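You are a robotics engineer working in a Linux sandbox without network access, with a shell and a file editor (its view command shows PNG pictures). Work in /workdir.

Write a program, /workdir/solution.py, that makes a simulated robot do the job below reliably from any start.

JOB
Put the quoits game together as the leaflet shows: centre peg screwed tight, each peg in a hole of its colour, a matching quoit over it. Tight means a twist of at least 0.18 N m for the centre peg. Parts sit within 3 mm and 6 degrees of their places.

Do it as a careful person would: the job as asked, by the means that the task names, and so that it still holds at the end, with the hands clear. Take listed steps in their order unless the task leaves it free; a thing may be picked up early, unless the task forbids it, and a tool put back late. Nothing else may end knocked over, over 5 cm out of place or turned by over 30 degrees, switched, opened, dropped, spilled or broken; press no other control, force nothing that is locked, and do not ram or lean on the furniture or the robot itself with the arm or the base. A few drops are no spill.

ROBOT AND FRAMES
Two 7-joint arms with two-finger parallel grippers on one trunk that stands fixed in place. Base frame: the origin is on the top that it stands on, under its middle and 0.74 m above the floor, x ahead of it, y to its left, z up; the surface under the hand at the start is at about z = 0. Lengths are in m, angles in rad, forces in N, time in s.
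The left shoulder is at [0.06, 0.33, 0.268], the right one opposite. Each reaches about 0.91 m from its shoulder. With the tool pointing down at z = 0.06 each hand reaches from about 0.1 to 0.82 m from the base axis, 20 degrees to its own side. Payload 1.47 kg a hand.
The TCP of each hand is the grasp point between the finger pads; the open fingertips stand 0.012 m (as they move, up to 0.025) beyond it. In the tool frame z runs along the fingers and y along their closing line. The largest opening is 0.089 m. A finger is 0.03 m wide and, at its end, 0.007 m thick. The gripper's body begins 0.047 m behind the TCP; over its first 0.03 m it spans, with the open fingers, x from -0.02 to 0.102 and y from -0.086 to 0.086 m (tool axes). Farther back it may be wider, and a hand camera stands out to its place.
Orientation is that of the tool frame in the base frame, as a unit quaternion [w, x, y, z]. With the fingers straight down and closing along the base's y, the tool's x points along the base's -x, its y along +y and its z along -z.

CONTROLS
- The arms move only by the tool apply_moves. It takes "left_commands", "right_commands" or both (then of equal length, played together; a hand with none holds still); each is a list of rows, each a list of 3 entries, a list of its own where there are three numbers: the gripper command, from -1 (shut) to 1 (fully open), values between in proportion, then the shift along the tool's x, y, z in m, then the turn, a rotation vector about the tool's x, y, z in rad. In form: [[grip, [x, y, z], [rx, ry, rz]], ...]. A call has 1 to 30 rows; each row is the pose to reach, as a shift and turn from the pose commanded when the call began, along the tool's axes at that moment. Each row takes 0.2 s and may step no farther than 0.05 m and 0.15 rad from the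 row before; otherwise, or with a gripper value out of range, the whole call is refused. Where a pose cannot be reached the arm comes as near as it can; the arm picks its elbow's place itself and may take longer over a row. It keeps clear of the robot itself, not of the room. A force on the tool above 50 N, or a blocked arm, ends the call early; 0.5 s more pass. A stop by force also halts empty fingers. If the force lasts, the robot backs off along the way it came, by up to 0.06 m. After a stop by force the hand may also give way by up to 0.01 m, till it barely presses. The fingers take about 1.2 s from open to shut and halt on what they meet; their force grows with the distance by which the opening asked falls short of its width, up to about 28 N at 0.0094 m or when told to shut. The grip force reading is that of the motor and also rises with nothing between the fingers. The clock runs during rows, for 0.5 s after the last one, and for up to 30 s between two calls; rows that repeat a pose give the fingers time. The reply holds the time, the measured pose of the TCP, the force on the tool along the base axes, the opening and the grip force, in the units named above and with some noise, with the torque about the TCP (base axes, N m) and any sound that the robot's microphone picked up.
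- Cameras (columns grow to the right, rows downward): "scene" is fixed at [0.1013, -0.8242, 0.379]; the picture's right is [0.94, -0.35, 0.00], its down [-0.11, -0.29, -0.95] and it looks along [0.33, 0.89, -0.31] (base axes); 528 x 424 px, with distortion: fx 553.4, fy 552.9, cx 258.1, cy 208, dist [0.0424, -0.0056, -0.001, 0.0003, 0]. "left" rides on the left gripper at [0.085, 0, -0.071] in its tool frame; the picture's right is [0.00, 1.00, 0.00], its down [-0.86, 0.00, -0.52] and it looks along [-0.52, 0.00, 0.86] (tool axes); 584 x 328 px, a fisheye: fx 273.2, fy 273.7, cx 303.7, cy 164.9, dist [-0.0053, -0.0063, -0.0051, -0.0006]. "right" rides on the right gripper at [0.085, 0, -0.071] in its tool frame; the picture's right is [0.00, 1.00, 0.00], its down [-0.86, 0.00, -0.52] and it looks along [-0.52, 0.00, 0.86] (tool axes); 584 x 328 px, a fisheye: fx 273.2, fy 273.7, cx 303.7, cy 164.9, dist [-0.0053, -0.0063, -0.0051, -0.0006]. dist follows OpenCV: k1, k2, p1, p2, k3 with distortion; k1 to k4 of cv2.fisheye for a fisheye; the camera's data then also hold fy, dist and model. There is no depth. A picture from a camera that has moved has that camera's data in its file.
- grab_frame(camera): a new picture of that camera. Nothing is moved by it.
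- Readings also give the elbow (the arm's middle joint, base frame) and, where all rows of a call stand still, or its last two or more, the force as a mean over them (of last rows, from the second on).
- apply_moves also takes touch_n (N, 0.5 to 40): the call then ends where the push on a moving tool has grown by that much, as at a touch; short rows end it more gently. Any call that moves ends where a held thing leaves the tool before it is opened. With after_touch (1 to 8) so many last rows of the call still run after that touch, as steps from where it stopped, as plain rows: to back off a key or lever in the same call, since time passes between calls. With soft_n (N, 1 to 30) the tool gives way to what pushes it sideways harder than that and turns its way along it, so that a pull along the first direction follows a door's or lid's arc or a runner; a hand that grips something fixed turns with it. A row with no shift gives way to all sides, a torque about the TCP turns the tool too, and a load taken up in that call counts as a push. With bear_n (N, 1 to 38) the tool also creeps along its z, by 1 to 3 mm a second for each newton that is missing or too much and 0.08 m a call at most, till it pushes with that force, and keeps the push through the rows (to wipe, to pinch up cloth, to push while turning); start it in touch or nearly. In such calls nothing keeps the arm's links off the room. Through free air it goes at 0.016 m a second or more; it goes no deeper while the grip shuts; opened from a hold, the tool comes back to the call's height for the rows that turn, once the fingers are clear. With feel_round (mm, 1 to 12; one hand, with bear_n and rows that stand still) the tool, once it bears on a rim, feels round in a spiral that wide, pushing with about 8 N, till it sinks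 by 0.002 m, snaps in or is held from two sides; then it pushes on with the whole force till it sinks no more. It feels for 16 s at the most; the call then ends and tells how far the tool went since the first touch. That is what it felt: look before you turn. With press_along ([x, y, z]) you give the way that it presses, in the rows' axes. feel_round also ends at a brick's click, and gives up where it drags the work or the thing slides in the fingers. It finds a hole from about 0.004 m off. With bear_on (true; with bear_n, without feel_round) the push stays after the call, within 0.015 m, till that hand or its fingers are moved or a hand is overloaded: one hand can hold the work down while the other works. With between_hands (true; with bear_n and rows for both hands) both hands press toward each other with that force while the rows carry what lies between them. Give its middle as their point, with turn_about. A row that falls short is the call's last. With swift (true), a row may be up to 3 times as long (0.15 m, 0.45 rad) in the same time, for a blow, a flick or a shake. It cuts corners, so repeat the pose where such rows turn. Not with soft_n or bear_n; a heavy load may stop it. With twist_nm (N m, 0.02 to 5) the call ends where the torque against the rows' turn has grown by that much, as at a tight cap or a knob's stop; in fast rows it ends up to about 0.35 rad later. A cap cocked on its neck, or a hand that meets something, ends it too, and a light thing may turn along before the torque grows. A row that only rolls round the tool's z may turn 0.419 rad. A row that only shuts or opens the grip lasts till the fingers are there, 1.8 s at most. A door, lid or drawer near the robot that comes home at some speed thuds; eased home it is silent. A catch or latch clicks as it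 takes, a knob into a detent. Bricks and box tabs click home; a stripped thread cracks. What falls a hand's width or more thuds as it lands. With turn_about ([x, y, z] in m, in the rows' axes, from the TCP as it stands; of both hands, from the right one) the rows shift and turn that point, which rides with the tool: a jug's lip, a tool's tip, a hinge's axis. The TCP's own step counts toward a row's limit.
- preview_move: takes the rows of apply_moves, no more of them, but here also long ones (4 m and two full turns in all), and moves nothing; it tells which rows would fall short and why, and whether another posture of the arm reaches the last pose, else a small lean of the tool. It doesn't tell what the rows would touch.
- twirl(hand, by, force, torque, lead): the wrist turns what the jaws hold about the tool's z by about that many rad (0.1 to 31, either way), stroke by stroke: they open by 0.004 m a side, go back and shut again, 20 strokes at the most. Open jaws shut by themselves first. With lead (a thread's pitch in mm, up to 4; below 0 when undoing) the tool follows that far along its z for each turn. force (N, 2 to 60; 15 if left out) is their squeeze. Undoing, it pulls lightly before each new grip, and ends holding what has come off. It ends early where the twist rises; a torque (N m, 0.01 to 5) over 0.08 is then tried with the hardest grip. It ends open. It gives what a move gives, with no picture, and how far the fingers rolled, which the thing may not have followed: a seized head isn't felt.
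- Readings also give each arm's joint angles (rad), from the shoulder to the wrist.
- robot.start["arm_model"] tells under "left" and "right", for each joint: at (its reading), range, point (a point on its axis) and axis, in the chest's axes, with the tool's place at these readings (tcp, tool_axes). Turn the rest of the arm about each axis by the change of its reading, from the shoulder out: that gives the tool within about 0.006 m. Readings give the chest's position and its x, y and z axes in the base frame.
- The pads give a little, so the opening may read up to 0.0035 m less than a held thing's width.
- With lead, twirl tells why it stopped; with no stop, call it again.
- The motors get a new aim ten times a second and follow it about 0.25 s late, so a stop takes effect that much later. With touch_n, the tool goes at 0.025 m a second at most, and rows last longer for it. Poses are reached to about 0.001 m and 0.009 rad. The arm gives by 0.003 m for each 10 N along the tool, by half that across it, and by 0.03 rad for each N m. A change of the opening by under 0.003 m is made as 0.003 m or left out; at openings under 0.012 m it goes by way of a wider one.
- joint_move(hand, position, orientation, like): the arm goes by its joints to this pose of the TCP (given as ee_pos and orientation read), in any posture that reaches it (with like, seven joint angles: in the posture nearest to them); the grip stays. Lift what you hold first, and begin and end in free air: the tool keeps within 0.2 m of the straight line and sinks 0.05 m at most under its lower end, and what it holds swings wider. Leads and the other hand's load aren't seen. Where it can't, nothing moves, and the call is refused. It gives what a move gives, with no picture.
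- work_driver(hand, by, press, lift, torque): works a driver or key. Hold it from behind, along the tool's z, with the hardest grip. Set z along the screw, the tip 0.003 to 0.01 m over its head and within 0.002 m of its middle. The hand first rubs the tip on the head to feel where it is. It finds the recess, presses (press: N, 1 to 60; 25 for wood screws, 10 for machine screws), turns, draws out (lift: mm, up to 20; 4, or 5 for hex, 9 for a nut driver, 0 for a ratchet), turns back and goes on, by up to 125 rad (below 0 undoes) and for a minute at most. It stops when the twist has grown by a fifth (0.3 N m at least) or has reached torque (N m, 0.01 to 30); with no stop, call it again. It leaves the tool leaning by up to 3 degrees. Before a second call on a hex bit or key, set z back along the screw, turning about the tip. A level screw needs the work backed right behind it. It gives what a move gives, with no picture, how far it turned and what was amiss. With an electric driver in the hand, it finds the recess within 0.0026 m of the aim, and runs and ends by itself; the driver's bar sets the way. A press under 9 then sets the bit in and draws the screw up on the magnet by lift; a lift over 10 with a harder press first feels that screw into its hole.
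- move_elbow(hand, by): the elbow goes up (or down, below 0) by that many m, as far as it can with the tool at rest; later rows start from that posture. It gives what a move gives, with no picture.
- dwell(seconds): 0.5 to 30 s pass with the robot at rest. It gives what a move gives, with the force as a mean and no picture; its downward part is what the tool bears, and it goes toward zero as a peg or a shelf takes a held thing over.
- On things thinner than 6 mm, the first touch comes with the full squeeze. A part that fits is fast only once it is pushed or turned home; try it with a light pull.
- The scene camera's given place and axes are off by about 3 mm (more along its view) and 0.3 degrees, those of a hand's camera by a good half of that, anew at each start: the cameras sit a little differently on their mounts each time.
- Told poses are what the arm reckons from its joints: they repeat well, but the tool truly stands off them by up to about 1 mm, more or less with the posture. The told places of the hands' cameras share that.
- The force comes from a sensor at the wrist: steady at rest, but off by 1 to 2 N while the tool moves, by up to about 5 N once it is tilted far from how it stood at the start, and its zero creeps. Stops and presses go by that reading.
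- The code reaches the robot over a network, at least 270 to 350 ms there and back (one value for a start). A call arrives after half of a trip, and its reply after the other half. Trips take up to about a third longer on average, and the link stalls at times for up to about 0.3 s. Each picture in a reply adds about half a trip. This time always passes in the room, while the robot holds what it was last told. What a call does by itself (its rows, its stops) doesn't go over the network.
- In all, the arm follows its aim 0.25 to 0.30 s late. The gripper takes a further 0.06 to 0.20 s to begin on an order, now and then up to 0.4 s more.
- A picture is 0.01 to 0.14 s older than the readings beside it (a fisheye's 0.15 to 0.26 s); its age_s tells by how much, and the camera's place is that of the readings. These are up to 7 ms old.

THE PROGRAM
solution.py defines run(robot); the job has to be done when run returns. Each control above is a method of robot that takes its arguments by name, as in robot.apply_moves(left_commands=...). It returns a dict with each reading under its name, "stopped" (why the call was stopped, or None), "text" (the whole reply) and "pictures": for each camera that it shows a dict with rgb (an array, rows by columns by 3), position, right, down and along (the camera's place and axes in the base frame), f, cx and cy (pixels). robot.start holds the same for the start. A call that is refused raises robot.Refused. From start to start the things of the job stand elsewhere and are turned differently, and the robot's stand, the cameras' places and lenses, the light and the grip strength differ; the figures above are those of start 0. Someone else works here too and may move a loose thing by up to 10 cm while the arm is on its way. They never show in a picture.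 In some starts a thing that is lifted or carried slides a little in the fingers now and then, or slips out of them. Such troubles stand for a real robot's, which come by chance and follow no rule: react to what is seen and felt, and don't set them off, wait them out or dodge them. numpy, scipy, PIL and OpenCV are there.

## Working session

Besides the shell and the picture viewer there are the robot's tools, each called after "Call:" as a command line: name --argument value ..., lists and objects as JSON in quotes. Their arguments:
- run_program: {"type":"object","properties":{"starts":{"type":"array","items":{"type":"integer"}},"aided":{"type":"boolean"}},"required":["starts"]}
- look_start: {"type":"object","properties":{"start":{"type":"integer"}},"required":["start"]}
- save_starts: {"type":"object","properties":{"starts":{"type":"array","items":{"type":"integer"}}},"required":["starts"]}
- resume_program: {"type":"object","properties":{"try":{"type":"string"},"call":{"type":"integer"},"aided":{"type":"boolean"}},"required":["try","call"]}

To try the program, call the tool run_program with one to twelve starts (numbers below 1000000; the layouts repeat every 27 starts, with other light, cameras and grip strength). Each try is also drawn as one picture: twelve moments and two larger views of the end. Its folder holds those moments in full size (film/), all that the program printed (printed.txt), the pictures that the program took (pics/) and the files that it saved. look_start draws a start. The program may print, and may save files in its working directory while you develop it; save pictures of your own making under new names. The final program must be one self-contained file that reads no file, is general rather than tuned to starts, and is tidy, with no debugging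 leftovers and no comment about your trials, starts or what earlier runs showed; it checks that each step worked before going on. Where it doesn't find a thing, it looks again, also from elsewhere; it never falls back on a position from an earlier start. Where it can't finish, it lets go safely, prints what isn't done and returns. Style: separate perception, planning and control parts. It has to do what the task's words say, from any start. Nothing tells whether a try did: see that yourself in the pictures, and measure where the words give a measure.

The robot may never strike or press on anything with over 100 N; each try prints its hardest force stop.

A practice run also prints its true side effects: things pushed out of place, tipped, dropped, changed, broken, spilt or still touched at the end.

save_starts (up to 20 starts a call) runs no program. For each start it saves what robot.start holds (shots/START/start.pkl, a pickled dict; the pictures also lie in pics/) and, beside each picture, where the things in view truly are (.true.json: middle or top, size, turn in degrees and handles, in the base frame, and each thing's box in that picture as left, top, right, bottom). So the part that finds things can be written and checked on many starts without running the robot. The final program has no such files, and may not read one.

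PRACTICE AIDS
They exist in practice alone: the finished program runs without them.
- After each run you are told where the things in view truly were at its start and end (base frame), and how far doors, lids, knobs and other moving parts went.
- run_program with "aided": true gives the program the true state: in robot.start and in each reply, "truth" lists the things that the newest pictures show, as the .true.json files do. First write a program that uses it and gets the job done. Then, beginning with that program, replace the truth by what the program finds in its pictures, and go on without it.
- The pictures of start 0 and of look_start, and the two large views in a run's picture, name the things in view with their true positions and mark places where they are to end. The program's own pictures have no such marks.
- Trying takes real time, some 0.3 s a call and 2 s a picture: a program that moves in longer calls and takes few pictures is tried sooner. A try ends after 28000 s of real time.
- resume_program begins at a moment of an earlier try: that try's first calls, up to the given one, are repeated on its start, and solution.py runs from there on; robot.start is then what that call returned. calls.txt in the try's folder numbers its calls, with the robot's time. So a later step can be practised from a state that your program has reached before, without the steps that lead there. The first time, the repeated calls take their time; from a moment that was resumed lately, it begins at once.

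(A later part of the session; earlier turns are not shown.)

```bash
cd /workdir; cat src/60_plan.py
```

```text
# =============================================================================
# PLANNING
# =============================================================================

# ---- Grips ------------------------------------------------------------------

WIDTH = {"bar": BAR[1], "quoit": 2 * QUOIT_TUBE, "peg": 2 * PEG_RADIUS, "centre peg": 2 * CENTRE_RADIUS}
OPENING = {"bar": 0.066, "quoit": 0.032, "peg": 0.038, "centre peg": 0.046}
RELEASE = {"bar": 0.058, "quoit": 0.021, "peg": 0.032, "centre peg": 0.04}
PALM = 0.047  # how far behind the TCP the gripper's body begins
LIFT = 0.105
STROKE = 4.4  # how far the wrist turns the centre peg at a time
NO_BALLS = np.zeros((0, 4))


def on_a_peg(part):
    return part.kind == "quoit" and part.pose[2, 3] > 0.01


def opening_for(part):
    return RELEASE[part.kind] if on_a_peg(part) else OPENING[part.kind]


def holds(part, gap):
    """Whether shut fingers at this opening have the part between them; the pads give a little."""
    return -0.0045 < gap - WIDTH[part.kind] < (0.0065 if part.kind == "quoit" else 0.003)


def centred(part, planned, tool):
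    """The grip once the shutting fingers have centred and squared the part."""
    error = inverse(tool) @ nearest_same(part, part.pose, tool @ planned) @ inverse(planned)
    return shift(error[0, 3], 0, error[2, 3]) @ turn(y=rotvec(error)[1]) @ planned


def resting_pose(part):
    """The pose into which a part settles when it is let go of."""
    x, y, z = part.pose[:3, 3]
    if part.lying:
        return lying_pose(part, *part.middle[:2], np.arctan2(part.pose[1, 2], part.pose[0, 2]))
    levels = {"bar": [0.0], "peg": [0.0, BAR[2] - TENON_LENGTH]}.get(part.kind, [0.0, BAR[2]])
    return flat_pose(x, y, heading(part.pose), min(levels, key=lambda level: abs(level - z)))


def low_grip(part, pose, point, yaw, degrees):
    """Fingers on a part that lies on the table, their lowest corner just clear of it."""
    pitch, tip = np.radians(degrees), finger_reach(WIDTH[part.kind])
    axes = tool_down(yaw, pitch)
    x, y, _ = point - carry(axes, [-0.016 * np.clip(degrees / 45, -1, 1), 0, tip])
    return inverse(shift(x, y, 0.002 + tip * np.cos(pitch) + 0.016 * abs(np.sin(pitch))) @ axes) @ pose


def grips_of(part):
    """Ways to hold a part, as (cost, the part's pose in the tool frame), the cheapest first."""
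    if part.kind == "bar":  # beside the middle, which has to stay free for the other bar
        grips = [(far + facing + tilt, low_grip(part, shift(), np.array([x, 0, 0]), yaw, degrees))
                 for x, far in ((-0.045, 0), (-0.07, 1.5)) for yaw, facing in ((0, 0), (np.pi, 0.6))
                 for degrees, tilt in ((0, 0), (22, 0.4), (-22, 0.8), (40, 1.2))]
    elif part.kind == "quoit":  # by its wall, tilted so that the hand passes beside the peg
        grips = [(cost, low_grip(part, shift(), np.array([0, side * QUOIT_RADIUS, 0]), 0, degrees))
                 for degrees, cost in ((50, 0), (58, 0.6), (35, 0.8), (0, 0.9), (20, 1.0), (-22, 1.4)) for side in (1, -1)]
    elif part.lying:  # from the head's side, so that it can be stood up
        pose = lying_pose(part)
        grips = [(cost, low_grip(part, pose, carry(pose, [0, 0, 0.64 * part.rod[1]]), yaw, degrees))
                 for yaw, degrees, cost in ((np.pi, 45, 0), (np.pi, 55, 0.3), (np.pi, 35, 0.6),
                                            (np.pi, 0, 1), (0, 0, 1), (0, 35, 1.5))]
    else:
        grips = [(cost, inverse(shift(z=0.07) @ tool_down(0, np.radians(degrees)) @ shift(z=-0.007)))
                 for degrees, cost in ((0, 0), (18, 0.7), (-18, 1.0), (36, 1.6), (-36, 2.2))]
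    return sorted(grips, key=lambda grip: grip[0])


def same_poses(part, pose):
    """The poses in which a part looks the same as in this one."""
    count = 2 if part.kind == "bar" else 1 if part.at(pose).lying else 24
    return pose @ flat_poses([[0, 0]], np.arange(count) * 2 * np.pi / count)


class HoleSearch:
    """The odds on where a hole is, round its measured place, after the touches that missed it."""

    def __init__(self):
        steps = np.linspace(-0.003, 0.003, 31)
        self.offsets = lattice(steps, steps, [0])[:, :2].reshape(31, 31, 2)
        self.odds = (1 + np.sum(self.offsets ** 2, axis=-1) / 0.0009 ** 2) ** -2

    def missed(self, offset):
        self.odds *= 0.15 + 0.85 * ramp(np.linalg.norm(self.offsets - offset, axis=-1), 0.0003, 0.0007)

    def best(self):
        return self.offsets.reshape(-1, 2)[np.argmax(ndimage.gaussian_filter(self.odds, 2.0))]


def gap_between(centres, radii, others, other_radii):
    """Least gap between each of a stack of sphere sets and another set, or the same stack of sets."""
    squares = (np.sum(centres ** 2, axis=-1)[..., None] + np.sum(others ** 2, axis=-1)[..., None, :]
               - 2 * centres @ np.swapaxes(others, -1, -2))
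    return np.min(np.sqrt(np.maximum(squares, 0)) - radii[:, None] - other_radii, axis=(-2, -1))


# ---- Postures and paths -----------------------------------------------------

class Space:
    """The room that one arm has: solids, spheres of the other arm, the table and the arm itself."""
    LINK_MARGIN = 0.01

    def __init__(self, arm, solids, spheres):
        self.arm, self.solids, self.spheres = arm, solids, spheres
        self.bounds = [np.abs(s.pose[:3, :3]) @ s.half + s.rounding for s in solids]

    def room_for(self, centres, radii):
        room = np.full(len(centres), 0.05)
        low, high = (centres - radii[:, None]).min(axis=1), (centres + radii[:, None]).max(axis=1)
        for solid, bound in zip(self.solids, self.bounds):
            near = np.all((low - 0.05 < solid.pose[:3, 3] + bound) & (high + 0.05 > solid.pose[:3, 3] - bound), axis=1)
            if near.any():
                room[near] = np.minimum(room[near], np.min(solid.distance(centres[near]) - radii, axis=1))
        return np.minimum(room, gap_between(centres, radii, self.spheres[:, :3], self.spheres[:, 3]))

    def hand_room(self, poses, tool_balls):
        """Clearance of the hand alone; its fingertips may come down to the table."""
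        centres = tool_balls[:, :3] @ poses[:, :3, :3].transpose(0, 2, 1) + poses[:, None, :3, 3]
        floor = np.min(centres[..., 2] - 1.15 * tool_balls[:, 3], axis=1) + 0.0005
        own = self.arm.link_balls[self.arm.ball_link == 0]
        room = np.minimum(self.room_for(centres, tool_balls[:, 3]), gap_between(centres, tool_balls[:, 3], own[:, :3], own[:, 3]))
        return np.minimum(room, np.where(floor > 0, floor + 0.012, floor))

    def arm_room(self, postures, tool_balls):
        """Clearance of the links from everything, and of the hand from the links."""
        centres, radii = self.arm.spheres(postures, tool_balls)
        link = np.r_[self.arm.ball_link, np.full(len(tool_balls), 7)]
        moving, outer, inner = (link > 1) & (link < 7), link > 4, link < 3
        own = gap_between(centres[:, outer], radii[outer], centres[:, inner], radii[inner])
        floor = np.min(centres[:, moving, 2] - radii[moving], axis=1)
        return np.min([own, floor, self.room_for(centres[:, moving], radii[moving])], axis=0) - self.LINK_MARGIN

    def room(self, postures, tool_balls):
        postures = np.atleast_2d(postures)
        return np.minimum(self.arm_room(postures, tool_balls), self.hand_room(self.arm.tool(postures), tool_balls))


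def awkwardness(arm, postures):
    """Cost of postures: a swung elbow, a flipped or straight wrist, a stretched arm, joints near their stops."""
    _, _, twist, elbow, wrist, bend, roll = postures.T
    to_stop = np.minimum(postures - arm.limits[:, 0], arm.limits[:, 1] - postures)
    return (0.7 * twist ** 2 + 0.2 * wrist ** 2 + 0.04 * roll ** 2 + 1.5 * (bend < 0) + 2 * ramp(elbow, 1.2, 0.55)
            + 2 * ramp(np.abs(bend), 0.45, 0.1) + np.sum(ramp(to_stop, 0.45, 0.1), axis=1))


def find_path(space, start, goal, tool_balls):
    """Postures between which the arm can go straight, in its joints, from start to goal."""
    arm, random = space.arm, np.random.default_rng(0)
    ends = np.array([start, goal])
    nodes = [ends]
    for rise in (0.05, 0.12, 0.22):
        raised, missing = arm.follow(ends, shift(z=rise) @ arm.tool(ends))
        nodes.append(raised[missing < 0.02])
    mixed = start + random.uniform(-0.1, 1.1, (240, 1)) * (goal - start)
    mixed[:160] += random.normal(size=(160, 7)) * [0.35, 0.35, 0.15, 0.4, 0.3, 0.4, 0.6] - [0, 0.25, 0, 0.1, 0, -0.2, 0]
    mixed[160:, 1:6] = [-0.4, 0, 1.3, 0, 1.6] + random.normal(size=(80, 5)) * [0.25, 0.2, 0.35, 0.5, 0.5]
    end_room = np.minimum(space.room(ends, tool_balls) - 0.002, 0.02)
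    end_balls = arm.spheres(ends, tool_balls)[0]

    def passable(a, b):
        reach = np.abs(b - a) @ [0.8, 0.8, 0.5, 0.6, 0.3, 0.35, 0.2]
        postures = np.linspace(a, b, int(reach / 0.025) + 2)
        from_ends = np.linalg.norm(arm.spheres(postures, tool_balls)[0][:, None] - end_balls, axis=-1).max(axis=-1)
        needed = np.minimum(np.min(end_room + 0.12 * np.maximum(from_ends - 0.03, 0), axis=1), 0.02)
        return np.all(space.room(postures, tool_balls) > needed)

    if passable(start, goal):
        return [goal]
    nodes = np.vstack(nodes + [mixed[space.room(mixed, tool_balls) > 0.025]])
    nodes = nodes[(np.arange(len(nodes)) < 2) | arm.within_limits(nodes)]
    lengths = np.linalg.norm((nodes[:, None] - nodes) * [1.5, 1.5, 1, 1, 0.6, 0.6, 0.3], axis=-1) + 0.3
    tried = set()
    while len(tried) < 600:
        before = csgraph.dijkstra(lengths, indices=0, return_predecessors=True)[1]
        if before[1] < 0:
            break
        route = [1]
        while route[0] != 0:
            route.insert(0, before[route[0]])
        for a, b in zip(route, route[1:]):
            if (a, b) not in tried and not passable(nodes[a], nodes[b]):
                lengths[a, b] = lengths[b, a] = 0
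            tried |= {(a, b), (b, a)}
            if not lengths[a, b]:
                break
        else:
            return list(nodes[route[1:]])
    return None


def legs_of(arm, start, goal):
    """Splits a joint move so that on each leg the tool stays near its straight line."""
    points = arm.tool(np.linspace(start, goal, 9))[:, :3, 3]
    strays = np.linalg.norm(points - np.linspace(points[0], points[-1], 9), axis=1).max()
    if strays < 0.1 and points[:, 2].min() > min(points[[0, -1], 2]) - 0.025:
        return [goal]
    return legs_of(arm, start, (start + goal) / 2) + legs_of(arm, (start + goal) / 2, goal)


@dataclass
class Reach:
    """A way for a hand to come straight down to a pose, while the other arm rests in `park`."""
    hand: str
    contact: np.ndarray
    lift: float
    posture: np.ndarray  # above the contact pose by `lift`
    park: np.ndarray
    cost: float
    grip: np.ndarray = None


def other_hand(hand):
    return HANDS[hand == "left"]


def cheapest(reaches):
    return min((reach for reach in reaches if reach), key=lambda reach: reach.cost, default=None)


class Planner:
    """Plans moves among `parts`, from the arms' present `postures`; it keeps both lists by reference."""

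    def __init__(self, arms, room, parts, postures):
        self.arms, self.room, self.parts, self.postures = arms, room, parts, postures
        self.fixtures = mast_solids() + room.solids() + [s for arm in arms.values() for s in foot_solids(arm)]
        self.attempt, self.failures = None, []  # the contact pose tried last, and those that went wrong
        self.parks = {}
        for hand, arm in arms.items():
            parks = np.array([[yaw, *shape] for yaw in np.linspace(-2.8, 2.8, 17)
                              for shape in ((-0.45, 0, 1.25, 0, 2.1, 0), (0.2, 0, 0.75, 0, 1.5, 0), (-0.3, 0, 1.8, 0, 1.6, 0))])
            parks = parks[self.space(hand, []).room(parks, hand_balls(FULL_GAP)) > 0.025]
            self.parks[hand] = (parks, *arm.spheres(parks, hand_balls(FULL_GAP)))

    def space(self, hand, parts, other_posture=None):
        """Without a posture, only the column of the other arm counts."""
        other = self.arms[other_hand(hand)]
        if other_posture is None:
            spheres = np.vstack([other.link_balls[other.ball_link == 0], balls(other.shoulder - [[0, 0, 0.06], [0, 0, 0]], 0.07)])
        else:
            centres, radii = other.spheres(other_posture, hand_balls(FULL_GAP))
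            spheres = np.c_[centres[0], radii + 0.005]
        return Space(self.arms[hand], self.fixtures + [s for part in parts for s in part.solids()], spheres)

    def avoid_last_attempt(self):
        if self.attempt is not None:
            self.failures.append(self.attempt)
        self.attempt = None

    def others(self, part):
        return [other for other in self.parts if other is not part]

    def park_beside(self, hand, trail, tool_balls):
        """A rest for the other arm, clear of these postures: the present one if that will do."""
        other = other_hand(hand)
        parks, centres, radii = self.parks[other]
        own, own_radii = self.arms[hand].spheres(trail, tool_balls)
        gaps = np.min([gap_between(centres, radii, step, own_radii) for step in own], axis=0)
        effort = np.abs(parks - self.postures[other]).sum(axis=1)
        outward = np.abs(self.arms[other].tool(parks)[:, 1, 3])
        best = np.argmin(np.where(effort < 0.7, -1.0, 0.15 * effort - outward) + 6 * ramp(gaps, 0.1, 0.02) + 99 * (gaps < 0.02))
        return parks[best] if gaps[best] >= 0.02 else None

    def reach(self, hand, contacts, costs, gaps, parts, load=NO_BALLS, lifts=(LIFT,), spin=0.0):
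        """The cheapest of the contact poses that the hand can come down to, or None.

        `gaps` are the openings that the hand will have there, `load` the spheres of what it takes
        or brings, and `spin` how far it will roll each way about its z.
        """
        arm, space = self.arms[hand], self.space(hand, parts)
        empty = np.vstack([hand_balls(gap) for gap in gaps])
        laden = np.vstack([empty, load])
        costs = np.broadcast_to(costs, len(contacts))
        for failure in self.failures:
            costs = costs + 1.5 * (np.max(np.abs(contacts - failure) * [1, 1, 1, 10], axis=(1, 2)) < 0.4)
        postures, index = arm.postures(contacts, (0, 0.35, -0.35, 0.75, -0.75, 1.2, -1.2))
        best = None
        for extra, lift in enumerate(lifts if len(index) else ()):
            room = np.full(len(contacts), -1.0)
            alive = np.unique(index)
            room[alive] = space.hand_room(contacts[alive], empty)
            heights = np.linspace(0, lift, int(lift / 0.02) + 1)[1:]
            for height in heights:
                alive = alive[room[alive] > 0.002]
                if len(alive):
                    raised = shift(z=height) @ contacts[alive]
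                    room[alive] = np.minimum(room[alive], space.hand_room(raised, laden if height > 0.03 else empty))
            totals = (costs[index] + 0.8 * extra + 2 * ramp(room[index], 0.014, 0.002) + awkwardness(arm, postures)
                      + 0.04 * np.abs(postures - self.postures[hand]).sum(axis=1) + 2 * bool(spin) * np.abs(postures[:, 6]))
            order = [k for k in np.argsort(totals) if room[index[k]] > 0.002]
            if order:
                order = np.array(order)[space.arm_room(postures[order], empty) > 0]
            for k in order[:12]:
                if best and best.cost <= totals[k]:
                    break
                contact = contacts[index[k]]
                ways = [[shift(z=height) @ contact for height in np.linspace(0, lift, 3)]]
                ways += [[contact @ turn(z=roll) for roll in np.linspace(0, side * spin, 7)] for side in (1, -1) if spin]
                trails = [self.trail(space, postures[k], way, empty) for way in ways]
                park = None if any(t is None for t in trails) else self.park_beside(hand, np.vstack(trails), laden)
                if park is not None:
                    tight = ramp(space.arm_room(np.vstack(trails), empty).min(), 0.02, 0)
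                    best = cheapest([best, Reach(hand, contact, lift, trails[0][-1], park, totals[k] + tight)])
        return best

    @staticmethod
    def trail(space, posture, poses, tool_balls):
        """The postures that the arm passes when its rows lead through these poses, if it has room."""
        trail = []
        for pose in poses:
            (reached,), missing = space.arm.follow(posture, pose)
            if missing[0] > 0.001 or (trail and np.abs(reached - posture)[:6].max() > 0.7):
                return None
            posture = reached
            trail.append(posture)
        trail = np.array(trail)
        fine = space.arm.within_limits(trail).all() and trail[:, 3].min() > 0.55 and space.room(trail, tool_balls).min() > 0
        return trail if fine else None

    def picking(self, hand, part, grip, parts=None):
        reach = self.reach(hand, same_poses(part, part.pose) @ inverse(grip), 0.0, (opening_for(part), WIDTH[part.kind]),
                           self.others(part) if parts is None else parts, moved_balls(grip, part.balls()),
                           (LIFT,) if on_a_peg(part) else (LIFT, 0.06))
        return reach and replace(reach, grip=grip)

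    def placing(self, hand, part, grip, goals, parts=None, spin=0.0):
        poses = np.concatenate([same_poses(part, goal) for goal in goals])
        reach = self.reach(hand, poses @ inverse(grip), 0.0, (RELEASE[part.kind],),
                           self.others(part) if parts is None else parts, moved_balls(grip, part.balls()), spin=spin)
        return reach and replace(reach, grip=grip)

    def turning(self, peg, parts=None):
        """The way to hold the centre peg from above with room for a whole stroke."""
        return cheapest(self.placing(hand, peg, grips_of(peg)[0][1], [peg.pose], parts, STROKE / 2) for hand in HANDS)

    def transfer(self, part, goals, hands=HANDS, parts=None):
        """The best way to take a part with which the same hand can bring it to one of the goals."""
        best = None
        for cost, grip in grips_of(part):
            for hand in hands:
                if best and best.cost < cost + (2.0 if part.kind == "quoit" else 0.5):
                    return best
                pick = self.picking(hand, part, grip, parts)
                place = pick and self.placing(hand, part, grip, goals, parts)
                if place:
                    best = cheapest([best, replace(pick, cost=cost + pick.cost + place.cost)])
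        return best

    def still_fits(self, reach, contact, part, tool_balls):
        """Whether a reach also serves for a contact pose that a closer look has corrected."""
        change = inverse(reach.contact) @ contact
        if np.linalg.norm(change[:3, 3]) > 0.025 or np.linalg.norm(rotvec(change)) > 0.2:
            return False
        way = np.array([shift(z=height) @ contact for height in np.linspace(0, reach.lift, 6)])
        return self.space(reach.hand, self.others(part)).hand_room(way, tool_balls).min() > 0

    def picking_cost(self, hand, part):
        """What it costs this hand to take the part, with only tall neighbours in the way."""
        tall = [other for other in self.others(part) if other.kind in ("peg", "holder")]
        best = np.inf
        for cost, grip in grips_of(part):
            reach = cost + 0.5 < best and self.picking(hand, part, grip, tall)
            if reach:
                best = min(best, cost + reach.cost)
        return best

    def viewing(self, target, height, avoid=()):
        """A pose from which a hand's camera has a free view of a point, unlike the eyes in `avoid`."""
        poses, costs = [], []
        for yaw in np.arange(12) * np.pi / 6:
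            for pitch, cost in ((0.3, 0), (0, 0.2), (0.7, 0.3), (-0.25, 1.0), (1.15, 1.2)):
                for distance in (height, 1.4 * height):
                    poses.append(shift(*target) @ tool_down(yaw, pitch) @ shift(*-(EYE + distance * GAZE)))
                    costs.append(cost + 2 * (distance / height - 1))
        poses, costs = np.array(poses), np.array(costs)
        eyes = poses[:, :3, :3] @ EYE + poses[:, :3, 3]
        sight = eyes[:, None] + np.linspace(0, 0.85, 12)[:, None] * (target - eyes[:, None])
        for eye in avoid:
            costs = costs + 4 * ramp(np.linalg.norm(eyes - eye, axis=1), 0.15, 0.03)
        reaches = []
        for hand in HANDS:
            arm = self.arms[hand]
            columns = arm.link_balls[arm.ball_link < 2]
            free = np.minimum(self.space(hand, []).room_for(sight, np.zeros(12)),
                              gap_between(sight, np.zeros(12), columns[:, :3], columns[:, 3])) > 0.012
            if free.any():
                reaches.append(self.reach(hand, poses[free], costs[free], (FULL_GAP,), self.parts, lifts=(0.0,)))
        return cheapest(reaches)

    def path(self, hand, goal, tool_balls, parts):
        space = self.space(hand, parts, self.postures[other_hand(hand)])
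        path = space.room(goal, tool_balls)[0] > -0.003 and find_path(space, self.postures[hand], goal, tool_balls)
        if not path:
            raise NoWay(f"the {hand} arm finds no free way")
        return [leg for a, b in zip([self.postures[hand]] + path, path) for leg in legs_of(self.arms[hand], a, b)]
```

```bash
cd /workdir; cat src/85_work.py
```

```text
# ---- Checked steps ----------------------------------------------------------

# Height of a part's own frame while it still stands on what it has to go into, and once it is in.
RIM = {"bar": STUD_TOP - BAR[2] / 2, "centre peg": STUD_TOP, "peg": BAR[2]}
HOME = {"bar": 0.0, "centre peg": BAR[2] + 0.004, "peg": BAR[2] - TENON_LENGTH}
TWIST_WANTED, TWIST_ENOUGH = 0.27, 0.22


class Worker:
    """Looks, takes, carries and fits parts, and checks each of these steps."""

    def __init__(self, body, scene):
        self.body, self.scene = body, scene
        self.planner = Planner(body.arms, scene.room, scene.parts, body.postures)
        self.hand = body.hands["right"]
        self.grip = None  # the held part's pose in the tool frame

    # -- Getting there

    def swing(self, hand, posture):
        held, load = self.scene.held, NO_BALLS
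        if held:
            held.pose = self.hand.pose @ self.grip
            load = moved_balls(self.grip, held.balls()) if hand is self.hand else NO_BALLS
        parts = self.planner.others(held) if hand is self.hand else self.scene.parts
        for leg in self.planner.path(hand.name, posture, np.vstack([hand_balls(hand.gap), load]), parts):
            hand.swing(leg)
            self.check_hold()

    def travel(self, reach):
        """Puts the other arm to rest and brings the hand above the contact pose."""
        hand, other = self.body.hands[reach.hand], self.body.hands[other_hand(reach.hand)]
        if np.abs(other.posture - reach.park).sum() > 0.7:
            try:
                self.swing(other, reach.park)
            except NoWay:
                self.rest(hand, np.linspace(other.posture, reach.park, 5))
                self.swing(other, reach.park)
        self.hand = hand
        self.planner.attempt = reach.contact
        self.swing(hand, reach.posture)

    def rest(self, hand, other_trail):
        park = self.planner.park_beside(other_hand(hand.name), other_trail, hand_balls(FULL_GAP))
        if park is None:
            raise NoWay(f"the {hand.name} arm finds no place to rest")
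        self.swing(hand, park)

    def lift_clear(self):
        """Straight up, until the fingers and what they hold are above the pegs."""
        lowest = self.hand.pose[2, 3] - 0.03
        if self.scene.held:
            lowest = min(lowest, moved_balls(self.hand.pose @ self.grip, self.scene.held.balls())[:, 2].min() - 0.01)
        if lowest < 0.1:
            self.hand.feel_toward(shift(z=min(0.125 - lowest, 0.125)) @ self.hand.pose, 15.0)

    # -- Looking

    def look(self):
        return self.body.view(self.hand.name)

    def look_at(self, point, height, avoid=()):
        reach = self.planner.viewing(point, height, avoid=avoid)
        if reach:
            self.travel(reach)
        return reach and self.look()

    def seek(self, views=()):
        """Looks from more and more places until all parts are found."""
        scene, visited = self.scene, []
        first = [] if views else [part.middle * [1, 1, 0] for part in scene.missing]
        views = list(views)
        for _ in range(14):
            known = [part for part in scene.parts if part.is_rod or part.kind == "quoit"] if first else []
            hints = scene.take_stock([view.without(known) for view in views]) if views else []
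            if not set(scene.missing) - {scene.holder}:
                return
            for point in first + hints:
                if all(np.linalg.norm(point - other) > 0.1 for other in visited):
                    visited.append(point)
                    view = self.look_at(point, 0.3)
                    if view:
                        views.append(view)
                        break
        raise Trouble("not found: " + ", ".join(part.name for part in scene.missing))

    def check_hold(self):
        part = self.scene.held
        if part and not holds(part, self.hand.gap):
            part.pose, self.scene.held = self.hand.pose @ self.grip, None
            self.scene.lose(part)
            raise Trouble(f"the {part.name} slipped out of the fingers")

    def measure_grip(self, view):
        part, tool = self.scene.held, self.hand.pose
        support, found = find_in_hand(view, part.at(tool @ self.grip), tool)
        if support > 0.4:
            self.grip = inverse(tool) @ found.pose
        part.pose = tool @ self.grip
        return support > 0.4

    def measure_fit(self, seat):
        """Measures the held part and its seat in one picture."""
        view = self.look()
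        if not self.measure_grip(view):
            raise Trouble(f"the {self.scene.held.name} is not seen in the fingers")
        if not self.scene.measure_seat(view, seat) and seat.bar not in self.scene.track(view, seat.bar):
            raise Trouble(f"the {seat.bar.name} is not seen under the {self.scene.held.name}")

    # -- Taking and letting go

    def take(self, part, reach):
        """Picks a part up. Returns False, with an empty hand, if it has been moved since the plan was made."""
        self.body.hands[reach.hand].set_gap(opening_for(part))
        self.travel(reach)
        hand = self.hand
        if part not in self.scene.track(self.look(), part):
            self.scene.lose(part)
            raise Trouble(f"the {part.name} is not where it was seen")
        contact = nearest_same(part, part.pose, reach.contact @ reach.grip) @ inverse(reach.grip)
        if not self.planner.still_fits(reach, contact, part, hand_balls(opening_for(part))):
            return False
        hand.move(shift(z=reach.lift) @ contact)
        if hand.feel_toward(contact) and hand.pose[2, 3] > contact[2, 3] + 0.003:
            raise Trouble(f"the fingers met something on their way down to the {part.name}")
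        hand.set_gap(0.0)
        if not holds(part, hand.gap):
            hand.set_gap(opening_for(part))
            hand.rise(reach.lift)
            self.scene.track(self.look(), part)
            raise Trouble(f"the fingers did not close on the {part.name}")
        self.scene.held, self.grip = part, centred(part, reach.grip, hand.pose)
        hand.rise(reach.lift)
        self.check_hold()
        return True

    def let_go(self):
        part, hand = self.scene.held, self.hand
        part.pose, self.scene.held = resting_pose(part.at(hand.pose @ self.grip)), None
        hand.set_gap(RELEASE[part.kind])
        hand.rise(LIFT)

    def aim(self, pose, height=0.0):
        """The tool's pose that brings the held part `height` above a pose like this one."""
        return shift(z=height) @ nearest_same(self.scene.held, pose, self.hand.pose @ self.grip) @ inverse(self.grip)

    def offset(self, pose):
        """Where the held part is, counted from a pose."""
        return (self.hand.pose @ self.grip - pose)[:3, 3]

    def bring(self, seats):
        """Carries the held part to above the handiest of the seats, and returns that seat."""
        part = self.scene.held
        for _ in range(4):
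            reach = self.planner.placing(self.hand.name, part, self.grip, [seat.pose for seat in seats])
            if not reach:
                break
            self.travel(reach)
            seat = min(seats, key=lambda seat: apart(seat.pose, reach.contact @ self.grip))
            view = self.look()
            gripped = self.measure_grip(view)
            seen = self.scene.track(view, seat.bar)
            if seat.bar and not (gripped and (seat.bar in seen or self.scene.measure_seat(view, seat))):
                self.planner.avoid_last_attempt()
            elif self.planner.still_fits(reach, self.aim(seat.pose), part, hand_balls(RELEASE[part.kind])):
                self.hand.move(self.aim(seat.pose, LIFT))
                return seat
        raise Trouble(f"the {part.name} cannot be brought to its place")

    def lower_to(self, pose, height):
        """Lowers the held part to above a pose; returns whether it touched something before."""
        touched = self.hand.feel_toward(self.aim(pose, height), 4.0)
        self.check_hold()
        return touched

    def hover(self, pose, height):
        """Brings the held part exactly above a pose; the joints stick a little, so this may take a few moves."""
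        for _ in range(3):
            self.hand.feel_toward(self.aim(pose, height), 6.0, 0.004)
            if np.hypot(*self.offset(pose)[:2]) < 0.0005:
                return

    def touch_down(self, pose, height):
        touched = self.hand.feel_toward(self.aim(pose, height), 2.5, 0.0012)
        self.check_hold()
        return touched

    def set_down(self, pose):
        """Lowers the held part until it rests on the table, and lets go."""
        touched = self.lower_to(pose, 0.007) or self.touch_down(pose, -0.015)
        if not touched or self.offset(pose)[2] > 0.012:
            self.lift_clear()
            self.scene.track(self.look())
            raise Trouble(f"the {self.scene.held.name} does not come to rest on the table")
        self.let_go()

    # -- Fitting

    def lay_over_peg(self, seat):
        if self.lower_to(seat.pose, 0.01):
            raise Trouble(f"the {self.scene.held.name} met something on its way down")
        self.measure_fit(seat)
        for _ in range(4):
            self.hover(seat.pose, 0.003)
            if not self.touch_down(seat.pose, -0.008):
                raise Trouble(f"the {self.scene.held.name} found nothing to rest on")
            self.measure_fit(seat)
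            if np.hypot(*self.offset(seat.pose)[:2]) < 0.0009:
                break
        self.let_go()

    def insert(self, seat):
        """Feels for the hole with light touches, pushes the held part into its seat and lets go."""
        part = self.scene.held
        rim, home = RIM[part.kind] - seat.pose[2, 3], HOME[part.kind] - seat.pose[2, 3]
        if not self.lower_to(seat.pose, rim + 0.007):
            self.measure_fit(seat)
            self.hover(seat.pose, rim + 0.003)
            self.touch_down(seat.pose, home - 0.004)
        search = HoleSearch()
        for _ in range(16):
            height = self.offset(seat.pose)[2]
            if height < rim - 0.004:
                if self.press_home(seat, home):
                    return self.let_go()
                self.hand.feel_toward(self.aim(seat.pose, rim + 0.003), 15.0)
            elif height < rim + 0.02:  # the touch tells how deep the part sits in the fingers
                self.grip = inverse(self.hand.pose) @ shift(z=0.7 * (rim - height)) @ self.hand.pose @ self.grip
            else:
                break
            self.measure_fit(seat)
            search.missed(self.offset(seat.pose)[:2])
            target = shift(*search.best()) @ seat.pose
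            self.hover(target, rim + 0.003)
            self.touch_down(target, home - 0.004)
        raise Trouble(f"the {part.name} does not go into its place")

    def press_home(self, seat, home):
        """Pushes on a part that has entered its hole, and turns it to and fro while it sticks."""
        hand = self.hand
        for yaw in (0.0, 0.02, -0.04, 0.06, -0.08):
            place = (hand.pose @ self.grip)[:3, 3]
            if yaw:
                hand.go(shift(*place) @ turn(z=yaw) @ shift(*-place) @ hand.pose, 0.002)
            hand.feel_toward(shift(z=home - 0.005 - self.offset(seat.pose)[2]) @ hand.pose, 6.0, 0.002)
            self.check_hold()
            if self.offset(seat.pose)[2] < home + 0.003:
                return True
        return False

    def confirm(self, seat, view):
        """Whether the picture shows the seat's part in its place; one that lies beside it counts as loose again."""
        if not self.scene.measure_seat(view, seat):
            return False
        support, found = self.scene.find_seated(view, seat)
        if support > 0.45 and not self.scene.is_in_place(seat, found):
            seat.part.pose, seat.part = resting_pose(found), None
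            raise Trouble(f"the {found.name} does not sit right")
        return support > 0.45

    def screw_tight(self):
        """Turns the centre peg home stroke by stroke. Pressing down keeps the cross from turning along."""
        peg, seat = self.scene.centre, self.scene.seats[2]
        reach = self.planner.turning(peg)
        if not reach:
            raise Trouble("no hand has room to turn the centre peg")
        self.body.hands[reach.hand].set_gap(OPENING[peg.kind])
        self.travel(reach)
        hand = self.hand
        if not {self.scene.lower, self.scene.upper} & set(self.scene.track(self.look(), self.scene.lower)):
            raise Trouble("the cross is not where it was seen")

        def middle():
            return shift(*(seat.pose - reach.contact @ reach.grip)[:3, 3]) @ reach.contact

        def take_hold(roll):
            hand.expect_free(hand.roll(roll - rotvec(inverse(middle()) @ hand.pose)[2], 0.4))
            self.scene.track(self.look(), self.scene.lower)
            hand.feel_toward(middle() @ turn(z=roll))
            hand.set_gap(0.0)
            if not holds(peg, hand.gap):
                hand.set_gap(OPENING[peg.kind])
                raise Trouble("the fingers did not close on the centre peg")

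        def open_up():
            hand.order_gap(RELEASE[peg.kind])
            hand.play(-0.005 * UP, np.zeros(3), 1)
            hand.set_gap(RELEASE[peg.kind])

        hand.move(shift(z=LIFT) @ middle())
        if hand.feel_toward(middle()):
            raise Trouble("the fingers met something on their way down to the centre peg")
        twist = 0.0
        for _ in range(10):
            take_hold(-STROKE / 2)
            stiff = hand.roll(STROKE, 0.25, bear_n=9, twist_nm=0.12)
            open_up()
            if stiff:
                take_hold(0.0)
                twist = self.tighten()
                open_up()
                if twist >= TWIST_ENOUGH:
                    break
        hand.rise(LIFT)
        if twist < TWIST_ENOUGH:
            raise Trouble(f"the centre peg took a twist of only {twist:.2f} N m")

    def tighten(self):
        """Turns on in small steps; returns the highest twist that the peg took."""
        zero, twists = self.hand.reading("moment")[2], []
        while len(twists) < 14 and max(twists, default=0) < TWIST_WANTED:
            self.hand.roll(0.04, 0.025, bear_n=8)
            twists.append(self.hand.reading("moment")[2] - zero)
        return max(twists)
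```

```bash
cd /workdir; cat src/90_job.py; cat tmp/dev.py; cat tmp/lg.py tmp/c6.py
```

```text
# ---- The job ----------------------------------------------------------------

def survey(body):
    """Finds the room and the parts from where the hands stand, and the hand cameras' true places."""
    first = {camera: [body.view(camera, picture)] for camera, picture in body.robot.start["pictures"].items()}
    for tries_left in (1, 0):
        for name, views in body.look_round().items():
            first[name] += views
        views = [view for own in first.values() for view in own]
        try:
            scene = Scene(find_room(ColourMap(views, (0.25, 0), 0.95, 0.004)))
            break
        except Trouble:
            if not tries_left:
                raise
            for hand in body.hands.values():
                hand.feel_toward(shift(z=0.08) @ hand.pose)
    scene.take_stock(views)
    flat = [part for part in scene.parts if part.kind in ("bar", "quoit")]
    for name in HANDS:
        body.mounts[name] = calibrate(first[name], flat, body.mounts[name])
    return scene, views


class Job:
    """Decides, from what is known of the parts, which step comes next."""

    def __init__(self, robot):
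        self.body = Body(robot)
        self.scene, views = survey(self.body)
        self.worker = Worker(self.body, self.scene)
        self.planner = self.worker.planner
        self.first_views, self.site, self.tight, self.inspected = views, None, False, False

    def undone(self):
        seats = [f"{seat.name} in its place" for seat in self.scene.seats if not seat.part]
        return seats + ["centre peg tight"] * (not self.tight) + ["last check"] * (not self.inspected)

    def step(self):
        scene = self.scene
        if scene.held:
            return self.put_back()
        if set(scene.missing) - {scene.holder}:
            views, self.first_views = self.first_views, ()
            return self.worker.seek(views)
        self.first_views = ()
        if self.site is None:
            self.site = choose_site(self.planner)
        if scene.upper in scene.built:
            self.site = scene.lower.pose
        else:
            laid = apart(scene.lower.pose, self.site) < 0.015 and abs(wrap(heading(scene.lower.pose) - heading(self.site), np.pi)) < 0.1
            scene.seats[0].part = scene.lower if laid else None
            for part in scene.loose:
                if in_the_way(self.site, part):
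                    return self.move_aside(part)
        if scene.centre in scene.built and not self.tight:
            self.worker.screw_tight()
            self.tight = True
            return None
        for stage in (scene.seats[:1], scene.seats[1:2], scene.seats[2:3], scene.seats[3:7], scene.seats[7:]):
            empty = [seat for seat in stage if not seat.part]
            if empty:
                return self.fill([Seat("lower bar", self.site)] if empty[0] is scene.seats[0] else empty)
        return self.inspect()

    def fill(self, seats):
        """Brings a loose part into one of these seats, or a step nearer to it."""
        worker, plans = self.worker, []
        options = {part: [seat for seat in seats if seat.name == part.name] for part in self.scene.loose}
        options = {part: fitting for part, fitting in options.items() if fitting}
        for part, fitting in options.items():
            reach = not part.lying and self.planner.transfer(part, [seat.pose for seat in fitting])
            plans += [(reach, part)] if reach else []
        if not plans:
            part = next(iter(options))
            return self.make_possible(part, [seat.pose for seat in options[part]])
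        reach, part = min(plans, key=lambda plan: plan[0].cost)
        if not worker.take(part, reach):
            return None
        seat = worker.bring(options[part])
        if not seat.bar:
            return self.put_down(seat.pose)
        if part.kind == "quoit":
            worker.lay_over_peg(seat)
        else:
            worker.insert(seat)
        seat.part = part
        return worker.confirm(seat, worker.look())

    def put_down(self, pose):
        part = self.scene.held
        self.worker.set_down(pose)
        if part not in self.scene.track(self.worker.look(), part):
            self.scene.lose(part)

    def make_possible(self, part, goals):
        """Stands a peg up, passes a part to the other hand, or moves a neighbour that takes the hand's room."""
        if self.shift_part(part, goals):
            return
        stuck = not any(self.planner.picking(hand, part, grip) for hand in HANDS for _, grip in grips_of(part))
        point = part.middle if stuck else goals[0][:3, 3]
        neighbours = [other for other in self.scene.loose if other is not part and (other.kind != "peg" or other.lying)]
        neighbours.sort(key=lambda other: np.linalg.norm(other.placed_balls()[:, :3] - point, axis=1).min())
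        if not any(self.shift_part(other, []) for other in neighbours[:3]):
            raise Trouble(f"no hand can bring the {part.name} to its place")

    def move_aside(self, part):
        goals = [placed.pose for placed in finished_game(self.site) if placed.name == part.name]
        if not self.shift_part(part, goals):
            self.make_possible(part, [])

    def shift_part(self, part, goals):
        """Moves a part to a free spot from which it can go on to one of the goals; False if there is none."""
        plan = stopover(self.planner, part, self.site, goals)
        if plan and self.worker.take(part, plan[0]):
            self.put_down(self.worker.bring([Seat(part.name, plan[1])]).pose)
        return bool(plan)

    def put_back(self):
        """Sets the held part down on a free spot."""
        worker, part = self.worker, self.scene.held
        part.pose = worker.hand.pose @ worker.grip
        site = part.pose if self.site is None else self.site
        for upright in (True, False) if part.is_rod else (False,):
            for spot in free_spots(self.planner, part, site, [worker.hand.name], upright):
                if self.planner.placing(worker.hand.name, part, worker.grip, [spot]):
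                    return self.put_down(worker.bring([Seat(part.name, spot)]).pose)
        raise Trouble(f"there is no free spot for the {part.name}")

    def inspect(self):
        """Looks at the finished game from several sides, until each part has been seen in its place."""
        scene, eyes, unseen = self.scene, [], list(self.scene.seats)
        while unseen and len(eyes) < 4:
            view = self.worker.look_at(unseen[0].pose[:3, 3], 0.27, eyes)
            if not view:
                break
            eyes.append(view.eye)
            scene.track(view)
            unseen = [seat for seat in unseen if not (in_plain_view(view, seat.part) and self.worker.confirm(seat, view))]
        for seat in unseen:
            if seat in scene.seats[3:]:
                scene.lose(seat.part)
                seat.part = None
        if unseen:
            raise Trouble("not seen in place: " + ", ".join(seat.name for seat in unseen))
        self.inspected = True

    def work(self):
        troubles = 0
        for _ in range(90):
            if not self.undone() or troubles > 16:
                return
            try:
                self.step()
            except Trouble as trouble:
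                print(f"Trouble: {trouble}")
                troubles += 1
                self.recover()

    def recover(self):
        self.planner.avoid_last_attempt()
        for action in (self.worker.check_hold, self.worker.lift_clear):
            try:
                action()
            except Trouble as trouble:
                print(f"Trouble: {trouble}")

    def withdraw(self):
        """Lets go of anything still held, and takes the hands away from the game."""
        worker = self.worker
        try:
            if self.scene.held:
                self.put_back()
        except Trouble:
            if self.scene.held:
                worker.hand.feel_toward(shift(z=-worker.hand.pose[2, 3]) @ worker.hand.pose, 3.0)
                worker.let_go()
        worker.lift_clear()
        worker.rest(worker.hand, self.body.postures[other_hand(worker.hand.name)][None])


def run(robot):
    try:
        job = Job(robot)
    except Trouble as trouble:
        print(f"Nothing is done: {trouble}")
        return
    job.work()
    try:
        job.withdraw()
    except Trouble as trouble:
        print(f"Trouble: {trouble}")
    print("Not done: " + "; ".join(job.undone()) if job.undone() else "The quoits game is put together.")
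# ---- practice harness
import pickle, time, traceback
DEV = dict(truth=[], n=2, log=[], t0=time.time(), job=None, calls=0)
np.set_printoptions(suppress=True, linewidth=200, legacy='1.25')
def mm(v): return np.round(np.asarray(v) * 1000, 1).tolist()
def say(*a): print('[%4.0f %4.0f p%d c%d]' % (DEV.get('time', 0), time.time() - DEV['t0'], DEV['n'], DEV['calls']), *a, flush=True)
class Proxy:
    def __init__(s, r): s.r, s.start, s.Refused = r, r.start, r.Refused
    def __getattr__(s, name):
        def call(**k):
            rep = getattr(s.r, name)(**k); DEV['calls'] += 1
            if name == 'grab_frame': DEV['truth'] = rep.get('truth', []); DEV['n'] += 1; DEV['pic'] = (k['camera'], rep['pictures'][k['camera']])
            else:
                DEV['time'] = rep['time_s']
                if rep['stopped'] and 'as much as was asked' not in rep['stopped']: say('   STOP', name, rep['stopped'][:150])
                if name == 'joint_move':
                    d = np.array(rep[k['hand'] + '_joint angles']) - k['like']
                    if np.abs(d).max() > 0.3: say('   JM off', d.round(2), np.round(k['like'], 2))
                snd = {a: b for a, b in rep.items() if 'sound' in a or 'hear' in a}
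                if snd: say('   SOUND', snd)
            return rep
        return call
def terr(part):
    T = [t for t in DEV['truth'] if t['name'].endswith(part.name if part.kind != 'holder' else 'holder')]
    if not T: return '?'
    t = min(T, key=lambda t: np.linalg.norm(part.middle - t['centre']))
    mid = part.middle if part.is_rod else carry(part.pose, [0, 0, {'quoit': .007, 'holder': .011}.get(part.kind, .016 if part.colour == 'red' else .01)])
    s = str(mm(mid - t['centre'])).replace(' ', '')
    if part.kind in ('bar', 'holder'): s += 'y%.1f' % wrap(np.degrees(heading(part.pose)) - t['yaw'], 180)
    if t['tilt'] or lean(part.pose) > .01: s += 't%d/%.1f' % (t['tilt'], np.degrees(lean(part.pose)))
    return s
def short(p): return ''.join(w[0] for w in p.name.split())
def hook(cls, name, before=None, after=None):
    f = getattr(cls, name)
    def g(self, *a, **k):
        if before: before(self, *a, **k)
        r = f(self, *a, **k)
        if after: after(self, r, *a, **k)
        return r
    setattr(cls, name, g)
def logview(body, view, camera, picture=None):
    j = DEV['job']; sc = getattr(j, 'scene', None); w = getattr(j, 'worker', None)
    pic = picture or DEV['pic'][1]
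    DEV['log'].append(dict(n=DEV['n'], camera=camera, png=cv2.imencode('.png', np.asarray(pic['rgb']))[1], pic={k: v for k, v in pic.items() if k != 'rgb'},
        st={k: v for k, v in body.readings.items() if k.startswith(('left', 'right')) and 'joints' not in k}, mount=body.mounts[camera], truth=DEV['truth'],
        parts=[(p.kind, p.colour, p.pose.copy(), p is sc.held, p in sc.built) for p in sc.parts] if sc else [], grip=w and w.grip,
        room=sc and (sc.room.table, sc.room.half_size, sc.room.leaflet)))
hook(Body, 'view', after=logview)
hook(Job, '__init__', before=lambda s, r: DEV.update(job=s), after=lambda s, r, _: say('survey: missing', [p.name for p in s.scene.missing], 'mounts', {h: (mm(s.body.mounts[h][:3, 3]), mm(rotvec(s.body.mounts[h]))) for h in HANDS}, '\n     ', ' '.join(short(p) + str(np.round(p.middle[:2], 3)) + 'L' * int(p.lying) for p in s.scene.parts)))
hook(Scene, 'track', after=lambda s, r, v, w=None: say('  track', ' '.join(short(p) + terr(p) for p in r)))
hook(Scene, 'measure_seat', after=lambda s, r, v, seat: say('  seat', r, terr(seat.bar), mm(seat.pose[:2, 3])))
hook(Scene, 'find_seated', after=lambda s, r, v, seat: say('  seated', seat.name, '%.2f' % r[0], 'off', mm((r[1].pose - seat.pose)[:2, 3]), 'lean %.1f' % np.degrees(lean(r[1].pose)), terr(r[1])))
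hook(Scene, 'take_stock', after=lambda s, r, v: say('  stock', len(v), 'missing', [p.name for p in s.missing]))
hook(Worker, 'take', before=lambda s, p, r: say('TAKE', p.name, r.hand, 'cost %.1f' % r.cost, 'at', p.middle.round(3), 'tilt %.0f' % np.degrees(np.pi - lean(r.contact)), 'q', r.posture.round(1)), after=lambda s, res, p, r: say('  took', res, s.hand.gap, s.hand.reading('grip_force')))
hook(Worker, 'bring', before=lambda s, seats: say(' BRING', [x.pose[:2, 3].round(3).tolist() for x in seats]), after=lambda s, r, seats: say('  q', s.hand.posture.round(1)))
hook(Worker, 'look_at', before=lambda s, p, *a: say(' LOOK AT', p.round(2)))
hook(Worker, 'let_go', before=lambda s: say('  let go at', mm((s.hand.pose @ s.grip)[:3, 3]), 'F', s.hand.reading('wrist_force')))
hook(Worker, 'screw_tight', before=lambda s: say('SCREW'))
hook(Worker, 'tighten', after=lambda s, r: say('  twist %.2f' % r))
hook(Hand, 'roll', after=lambda s, r, a, st, **k: k and say('   roll %.2f' % a, 'stop' * bool(r), mm(s.pose[:3, 3]), 'F', s.reading('wrist_force'), 'M', s.reading('moment'), s.gap))
hook(HoleSearch, 'missed', before=lambda s, o: say('   miss aim', mm(s.best()), 'at', mm(o)))
hook(Worker, 'touch_down', after=lambda s, r, pose, h: say('   touch', r, mm(s.offset(pose)), 'F', s.hand.reading('wrist_force')))
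hook(Worker, 'press_home', after=lambda s, r, seat, h: say('   press', r, mm(s.offset(seat.pose))))
class Enough(BaseException): pass
def cap(s):
    if DEV.get('time', 0) > CAP_S or DEV.get('tr', 0) >= CAP_T: raise Enough()
hook(Job, 'step', before=cap)
hook(Job, 'recover', before=lambda s: DEV.update(tr=DEV.get('tr', 0) + 1))
CAP_S, CAP_T = 1300, 6
hook(Job, 'work', after=lambda s, r: say('final', ' '.join(short(p) + terr(p) for p in s.scene.parts)))
hook(Job, 'inspect', before=lambda s: say('INSPECT'))
hook(Job, 'put_back', before=lambda s: say('PUT BACK'))
hook(Job, 'shift_part', before=lambda s, p, g: say('SHIFT', p.name))
_fih = find_in_hand
def find_in_hand(view, part, tool):
    r = _fih(view, part, tool); d = inverse(tool) @ r[1].pose @ inverse(part.pose) @ tool
    say('  in hand %.2f' % r[0], 'd', mm(d[:3, 3]), 'rot', np.degrees(rotvec(d)).round(1).tolist(), 'origin moved', mm((inverse(tool) @ r[1].pose - inverse(tool) @ part.pose)[:3, 3]), terr(r[1])); return r
_cs = choose_site
def choose_site(p):
    r = _cs(p); say('site', r[:2, 3].round(3), np.degrees(heading(r)).round()); return r
_run = run
def run(robot):
    try: _run(Proxy(robot))
    except Enough: say('CAPPED')
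    except Exception: traceback.print_exc(); print(traceback.format_exc())
    finally:
        say('END'); pickle.dump(DEV['log'], open('log.pkl', 'wb'))
import sys,pickle,time,glob; sys.path.insert(0,'/workdir/tmp')
from sol import *
from mont import mont
np.set_printoptions(suppress=True, linewidth=200, legacy='1.25')
st0=pickle.load(open('/workdir/shots/0/start.pkl','rb')); arms={h:Arm(st0,h) for h in HANDS}
def mm(v): return np.round(np.asarray(v) * 1000, 1).tolist()
def load(run):
    L=pickle.load(open(glob.glob(f'/workdir/runs/{run}*/log.pkl')[0],'rb')); return {e['n']:e for e in L[3:]}|{i:e for i,e in enumerate(L[:3])}
def toolof(st,h):
    T=shift(*st[h+'_ee_pos']);T[:3,:3]=Rotation.from_quat(np.roll(st[h+'_orientation'],-1)).as_matrix();return T
def viewof(e,mount=None):
    v=View(dict(e['pic'],rgb=cv2.imdecode(e['png'],1)),e['mount'] if mount is None else mount); st=e['st']
    for h in HANDS:
        C,r=arms[h].spheres(st[h+'_joint angles'],hand_balls(st[h+'_finger_gap'])); v.hide(np.c_[C[0],r])
    v.hide(mast_balls()); return v
def partsof(e):
    P=[];held=None;built=[]
    for k,c,pose,h,b in e['parts']:
        p=Part(k,c,pose); P.append(p)
        if h: held=p; p.pose=toolof(e['st'],e['camera'])@e['grip']
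        if b: built.append(p)
    return P,held,built
def named(P,n): return [p for p in P if p.name==n]
def draw(view,items,S=3,crop=None,reach=2,gamma=.7):
    im=cv2.resize(view.rgb[...,::-1].astype(np.uint8),None,fx=S,fy=S,interpolation=cv2.INTER_CUBIC)
    im=(255*(im/255.)**gamma).astype(np.uint8); U=[]
    for it in items:
        e,pose=(match_part(view,it,reach),it.pose) if isinstance(it,Part) else it
        if not len(e.points): continue
        uv=view.project(carry(pose,e.points)); U.append(uv)
        for a,b,w in zip(uv,e.found,e.weights):
            cv2.circle(im,tuple(np.round((a+.5)*S-.5).astype(int)),1,(255,255,255),-1)
            if w>.2: cv2.circle(im,tuple(np.round((b+.5)*S-.5).astype(int)),1,(0,255,0),-1)
    if crop is None: return im
    if np.isscalar(crop):
        U=np.vstack(U); lo=np.maximum(U.min(0)-crop,0).astype(int); hi=(U.max(0)+crop).astype(int); crop=(*lo,*hi)
    return im[crop[1]*S:crop[3]*S,crop[0]*S:crop[2]*S]
def fitin(im,w=500,h=420):
    s=min(w/im.shape[1],h/im.shape[0]); return cv2.resize(im,None,fx=s,fy=s,interpolation=cv2.INTER_AREA if s<1 else cv2.INTER_CUBIC)
def sheet(run,ns,cols=3,w=584,crop=None,over=True):
    L=load(run); ims=[]
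    for n in ns:
        e=L[n]; v=viewof(e); P,held,built=partsof(e)
        ims.append(fitin(draw(v,[p for p in P if np.linalg.norm(p.middle-v.eye)<.5] if over else [],2,crop),w,w))
    mont(ims,cols,'/workdir/tmp/a.jpg',labels=[str(n) for n in ns])
if __name__=='__main__':
    a=sys.argv; sheet(a[1],list(map(int,a[2].split(','))),int(a[3]) if len(a)>3 else 3,int(a[4]) if len(a)>4 else 584)
from lg import *
def scene_of(e):
    sc=Scene(Room(*e['room'])); P,held,built=partsof(e); pool=list(sc.missing); m={}
    for p in P:
        q=next(q for q in pool if (q.kind,q.colour)==(p.kind,p.colour)); pool.remove(q); sc.missing.remove(q); q.pose=p.pose; sc.parts.append(q); m[p]=q
    sc.held=m.get(held)
    for p in sorted(built,key=lambda p:p.kind!='bar'):
        seat=min([s for s in sc.seats if s.name==p.name and not s.part],key=lambda s:apart(s.pose,p.pose)); seat.part=m[p]
    return sc
def terr(e,part):
    T = [t for t in e['truth'] if t['name'].endswith(part.name if part.kind != 'holder' else 'holder')]
    if not T: return '?'
    t = min(T, key=lambda t: np.linalg.norm(part.middle - t['centre']))
    mid = part.middle if part.is_rod else carry(part.pose, [0, 0, {'quoit': .007, 'holder': .011}.get(part.kind, .016 if part.colour == 'red' else .01)])
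    s = str(mm(mid - t['centre'])).replace(' ', '')
    if part.kind in ('bar', 'holder'): s += 'y%.1f' % wrap(np.degrees(heading(part.pose)) - t['yaw'], 180)
    if t['tilt'] or lean(part.pose) > .01: s += 't%d/%.1f' % (t['tilt'], np.degrees(lean(part.pose)))
    return s
def short(p): return ''.join(w[0] for w in p.name.split())
if __name__=='__main__':
  L=load('012')
  for n in (12,13,14,15,16,23,24,35,36,37,38,39,40,44,45,46,48,49,56,57,58,60,61,62,64,65,163,168,169):
    e=L[n]; v=viewof(e); sc=scene_of(e); t=time.time()
    seen=sc.track(v); print(n,'%.1fs'%(time.time()-t),' '.join(short(p)+terr(e,p) for p in seen))
    if sc.held and sc.held.kind=='bar':
        tool=toolof(e['st'],e['camera']); s,f=find_in_hand(v,sc.held,tool); ok=sc.measure_seat(v,sc.seats[1])
        print('     held %.2f'%s,terr(e,f),'seat',ok,terr(e,sc.lower),'offset',mm((f.pose-sc.seats[1].pose)[:3,3]))
    for seat in sc.seats[2:]:
        if seat.part and in_plain_view(v,seat.part):
            ok=sc.measure_seat(v,seat); s,f=sc.find_seated(v,seat); print('     seated',seat.name,ok,'%.2f'%s,mm((f.pose-seat.pose)[:2,3]),terr(e,f))
```

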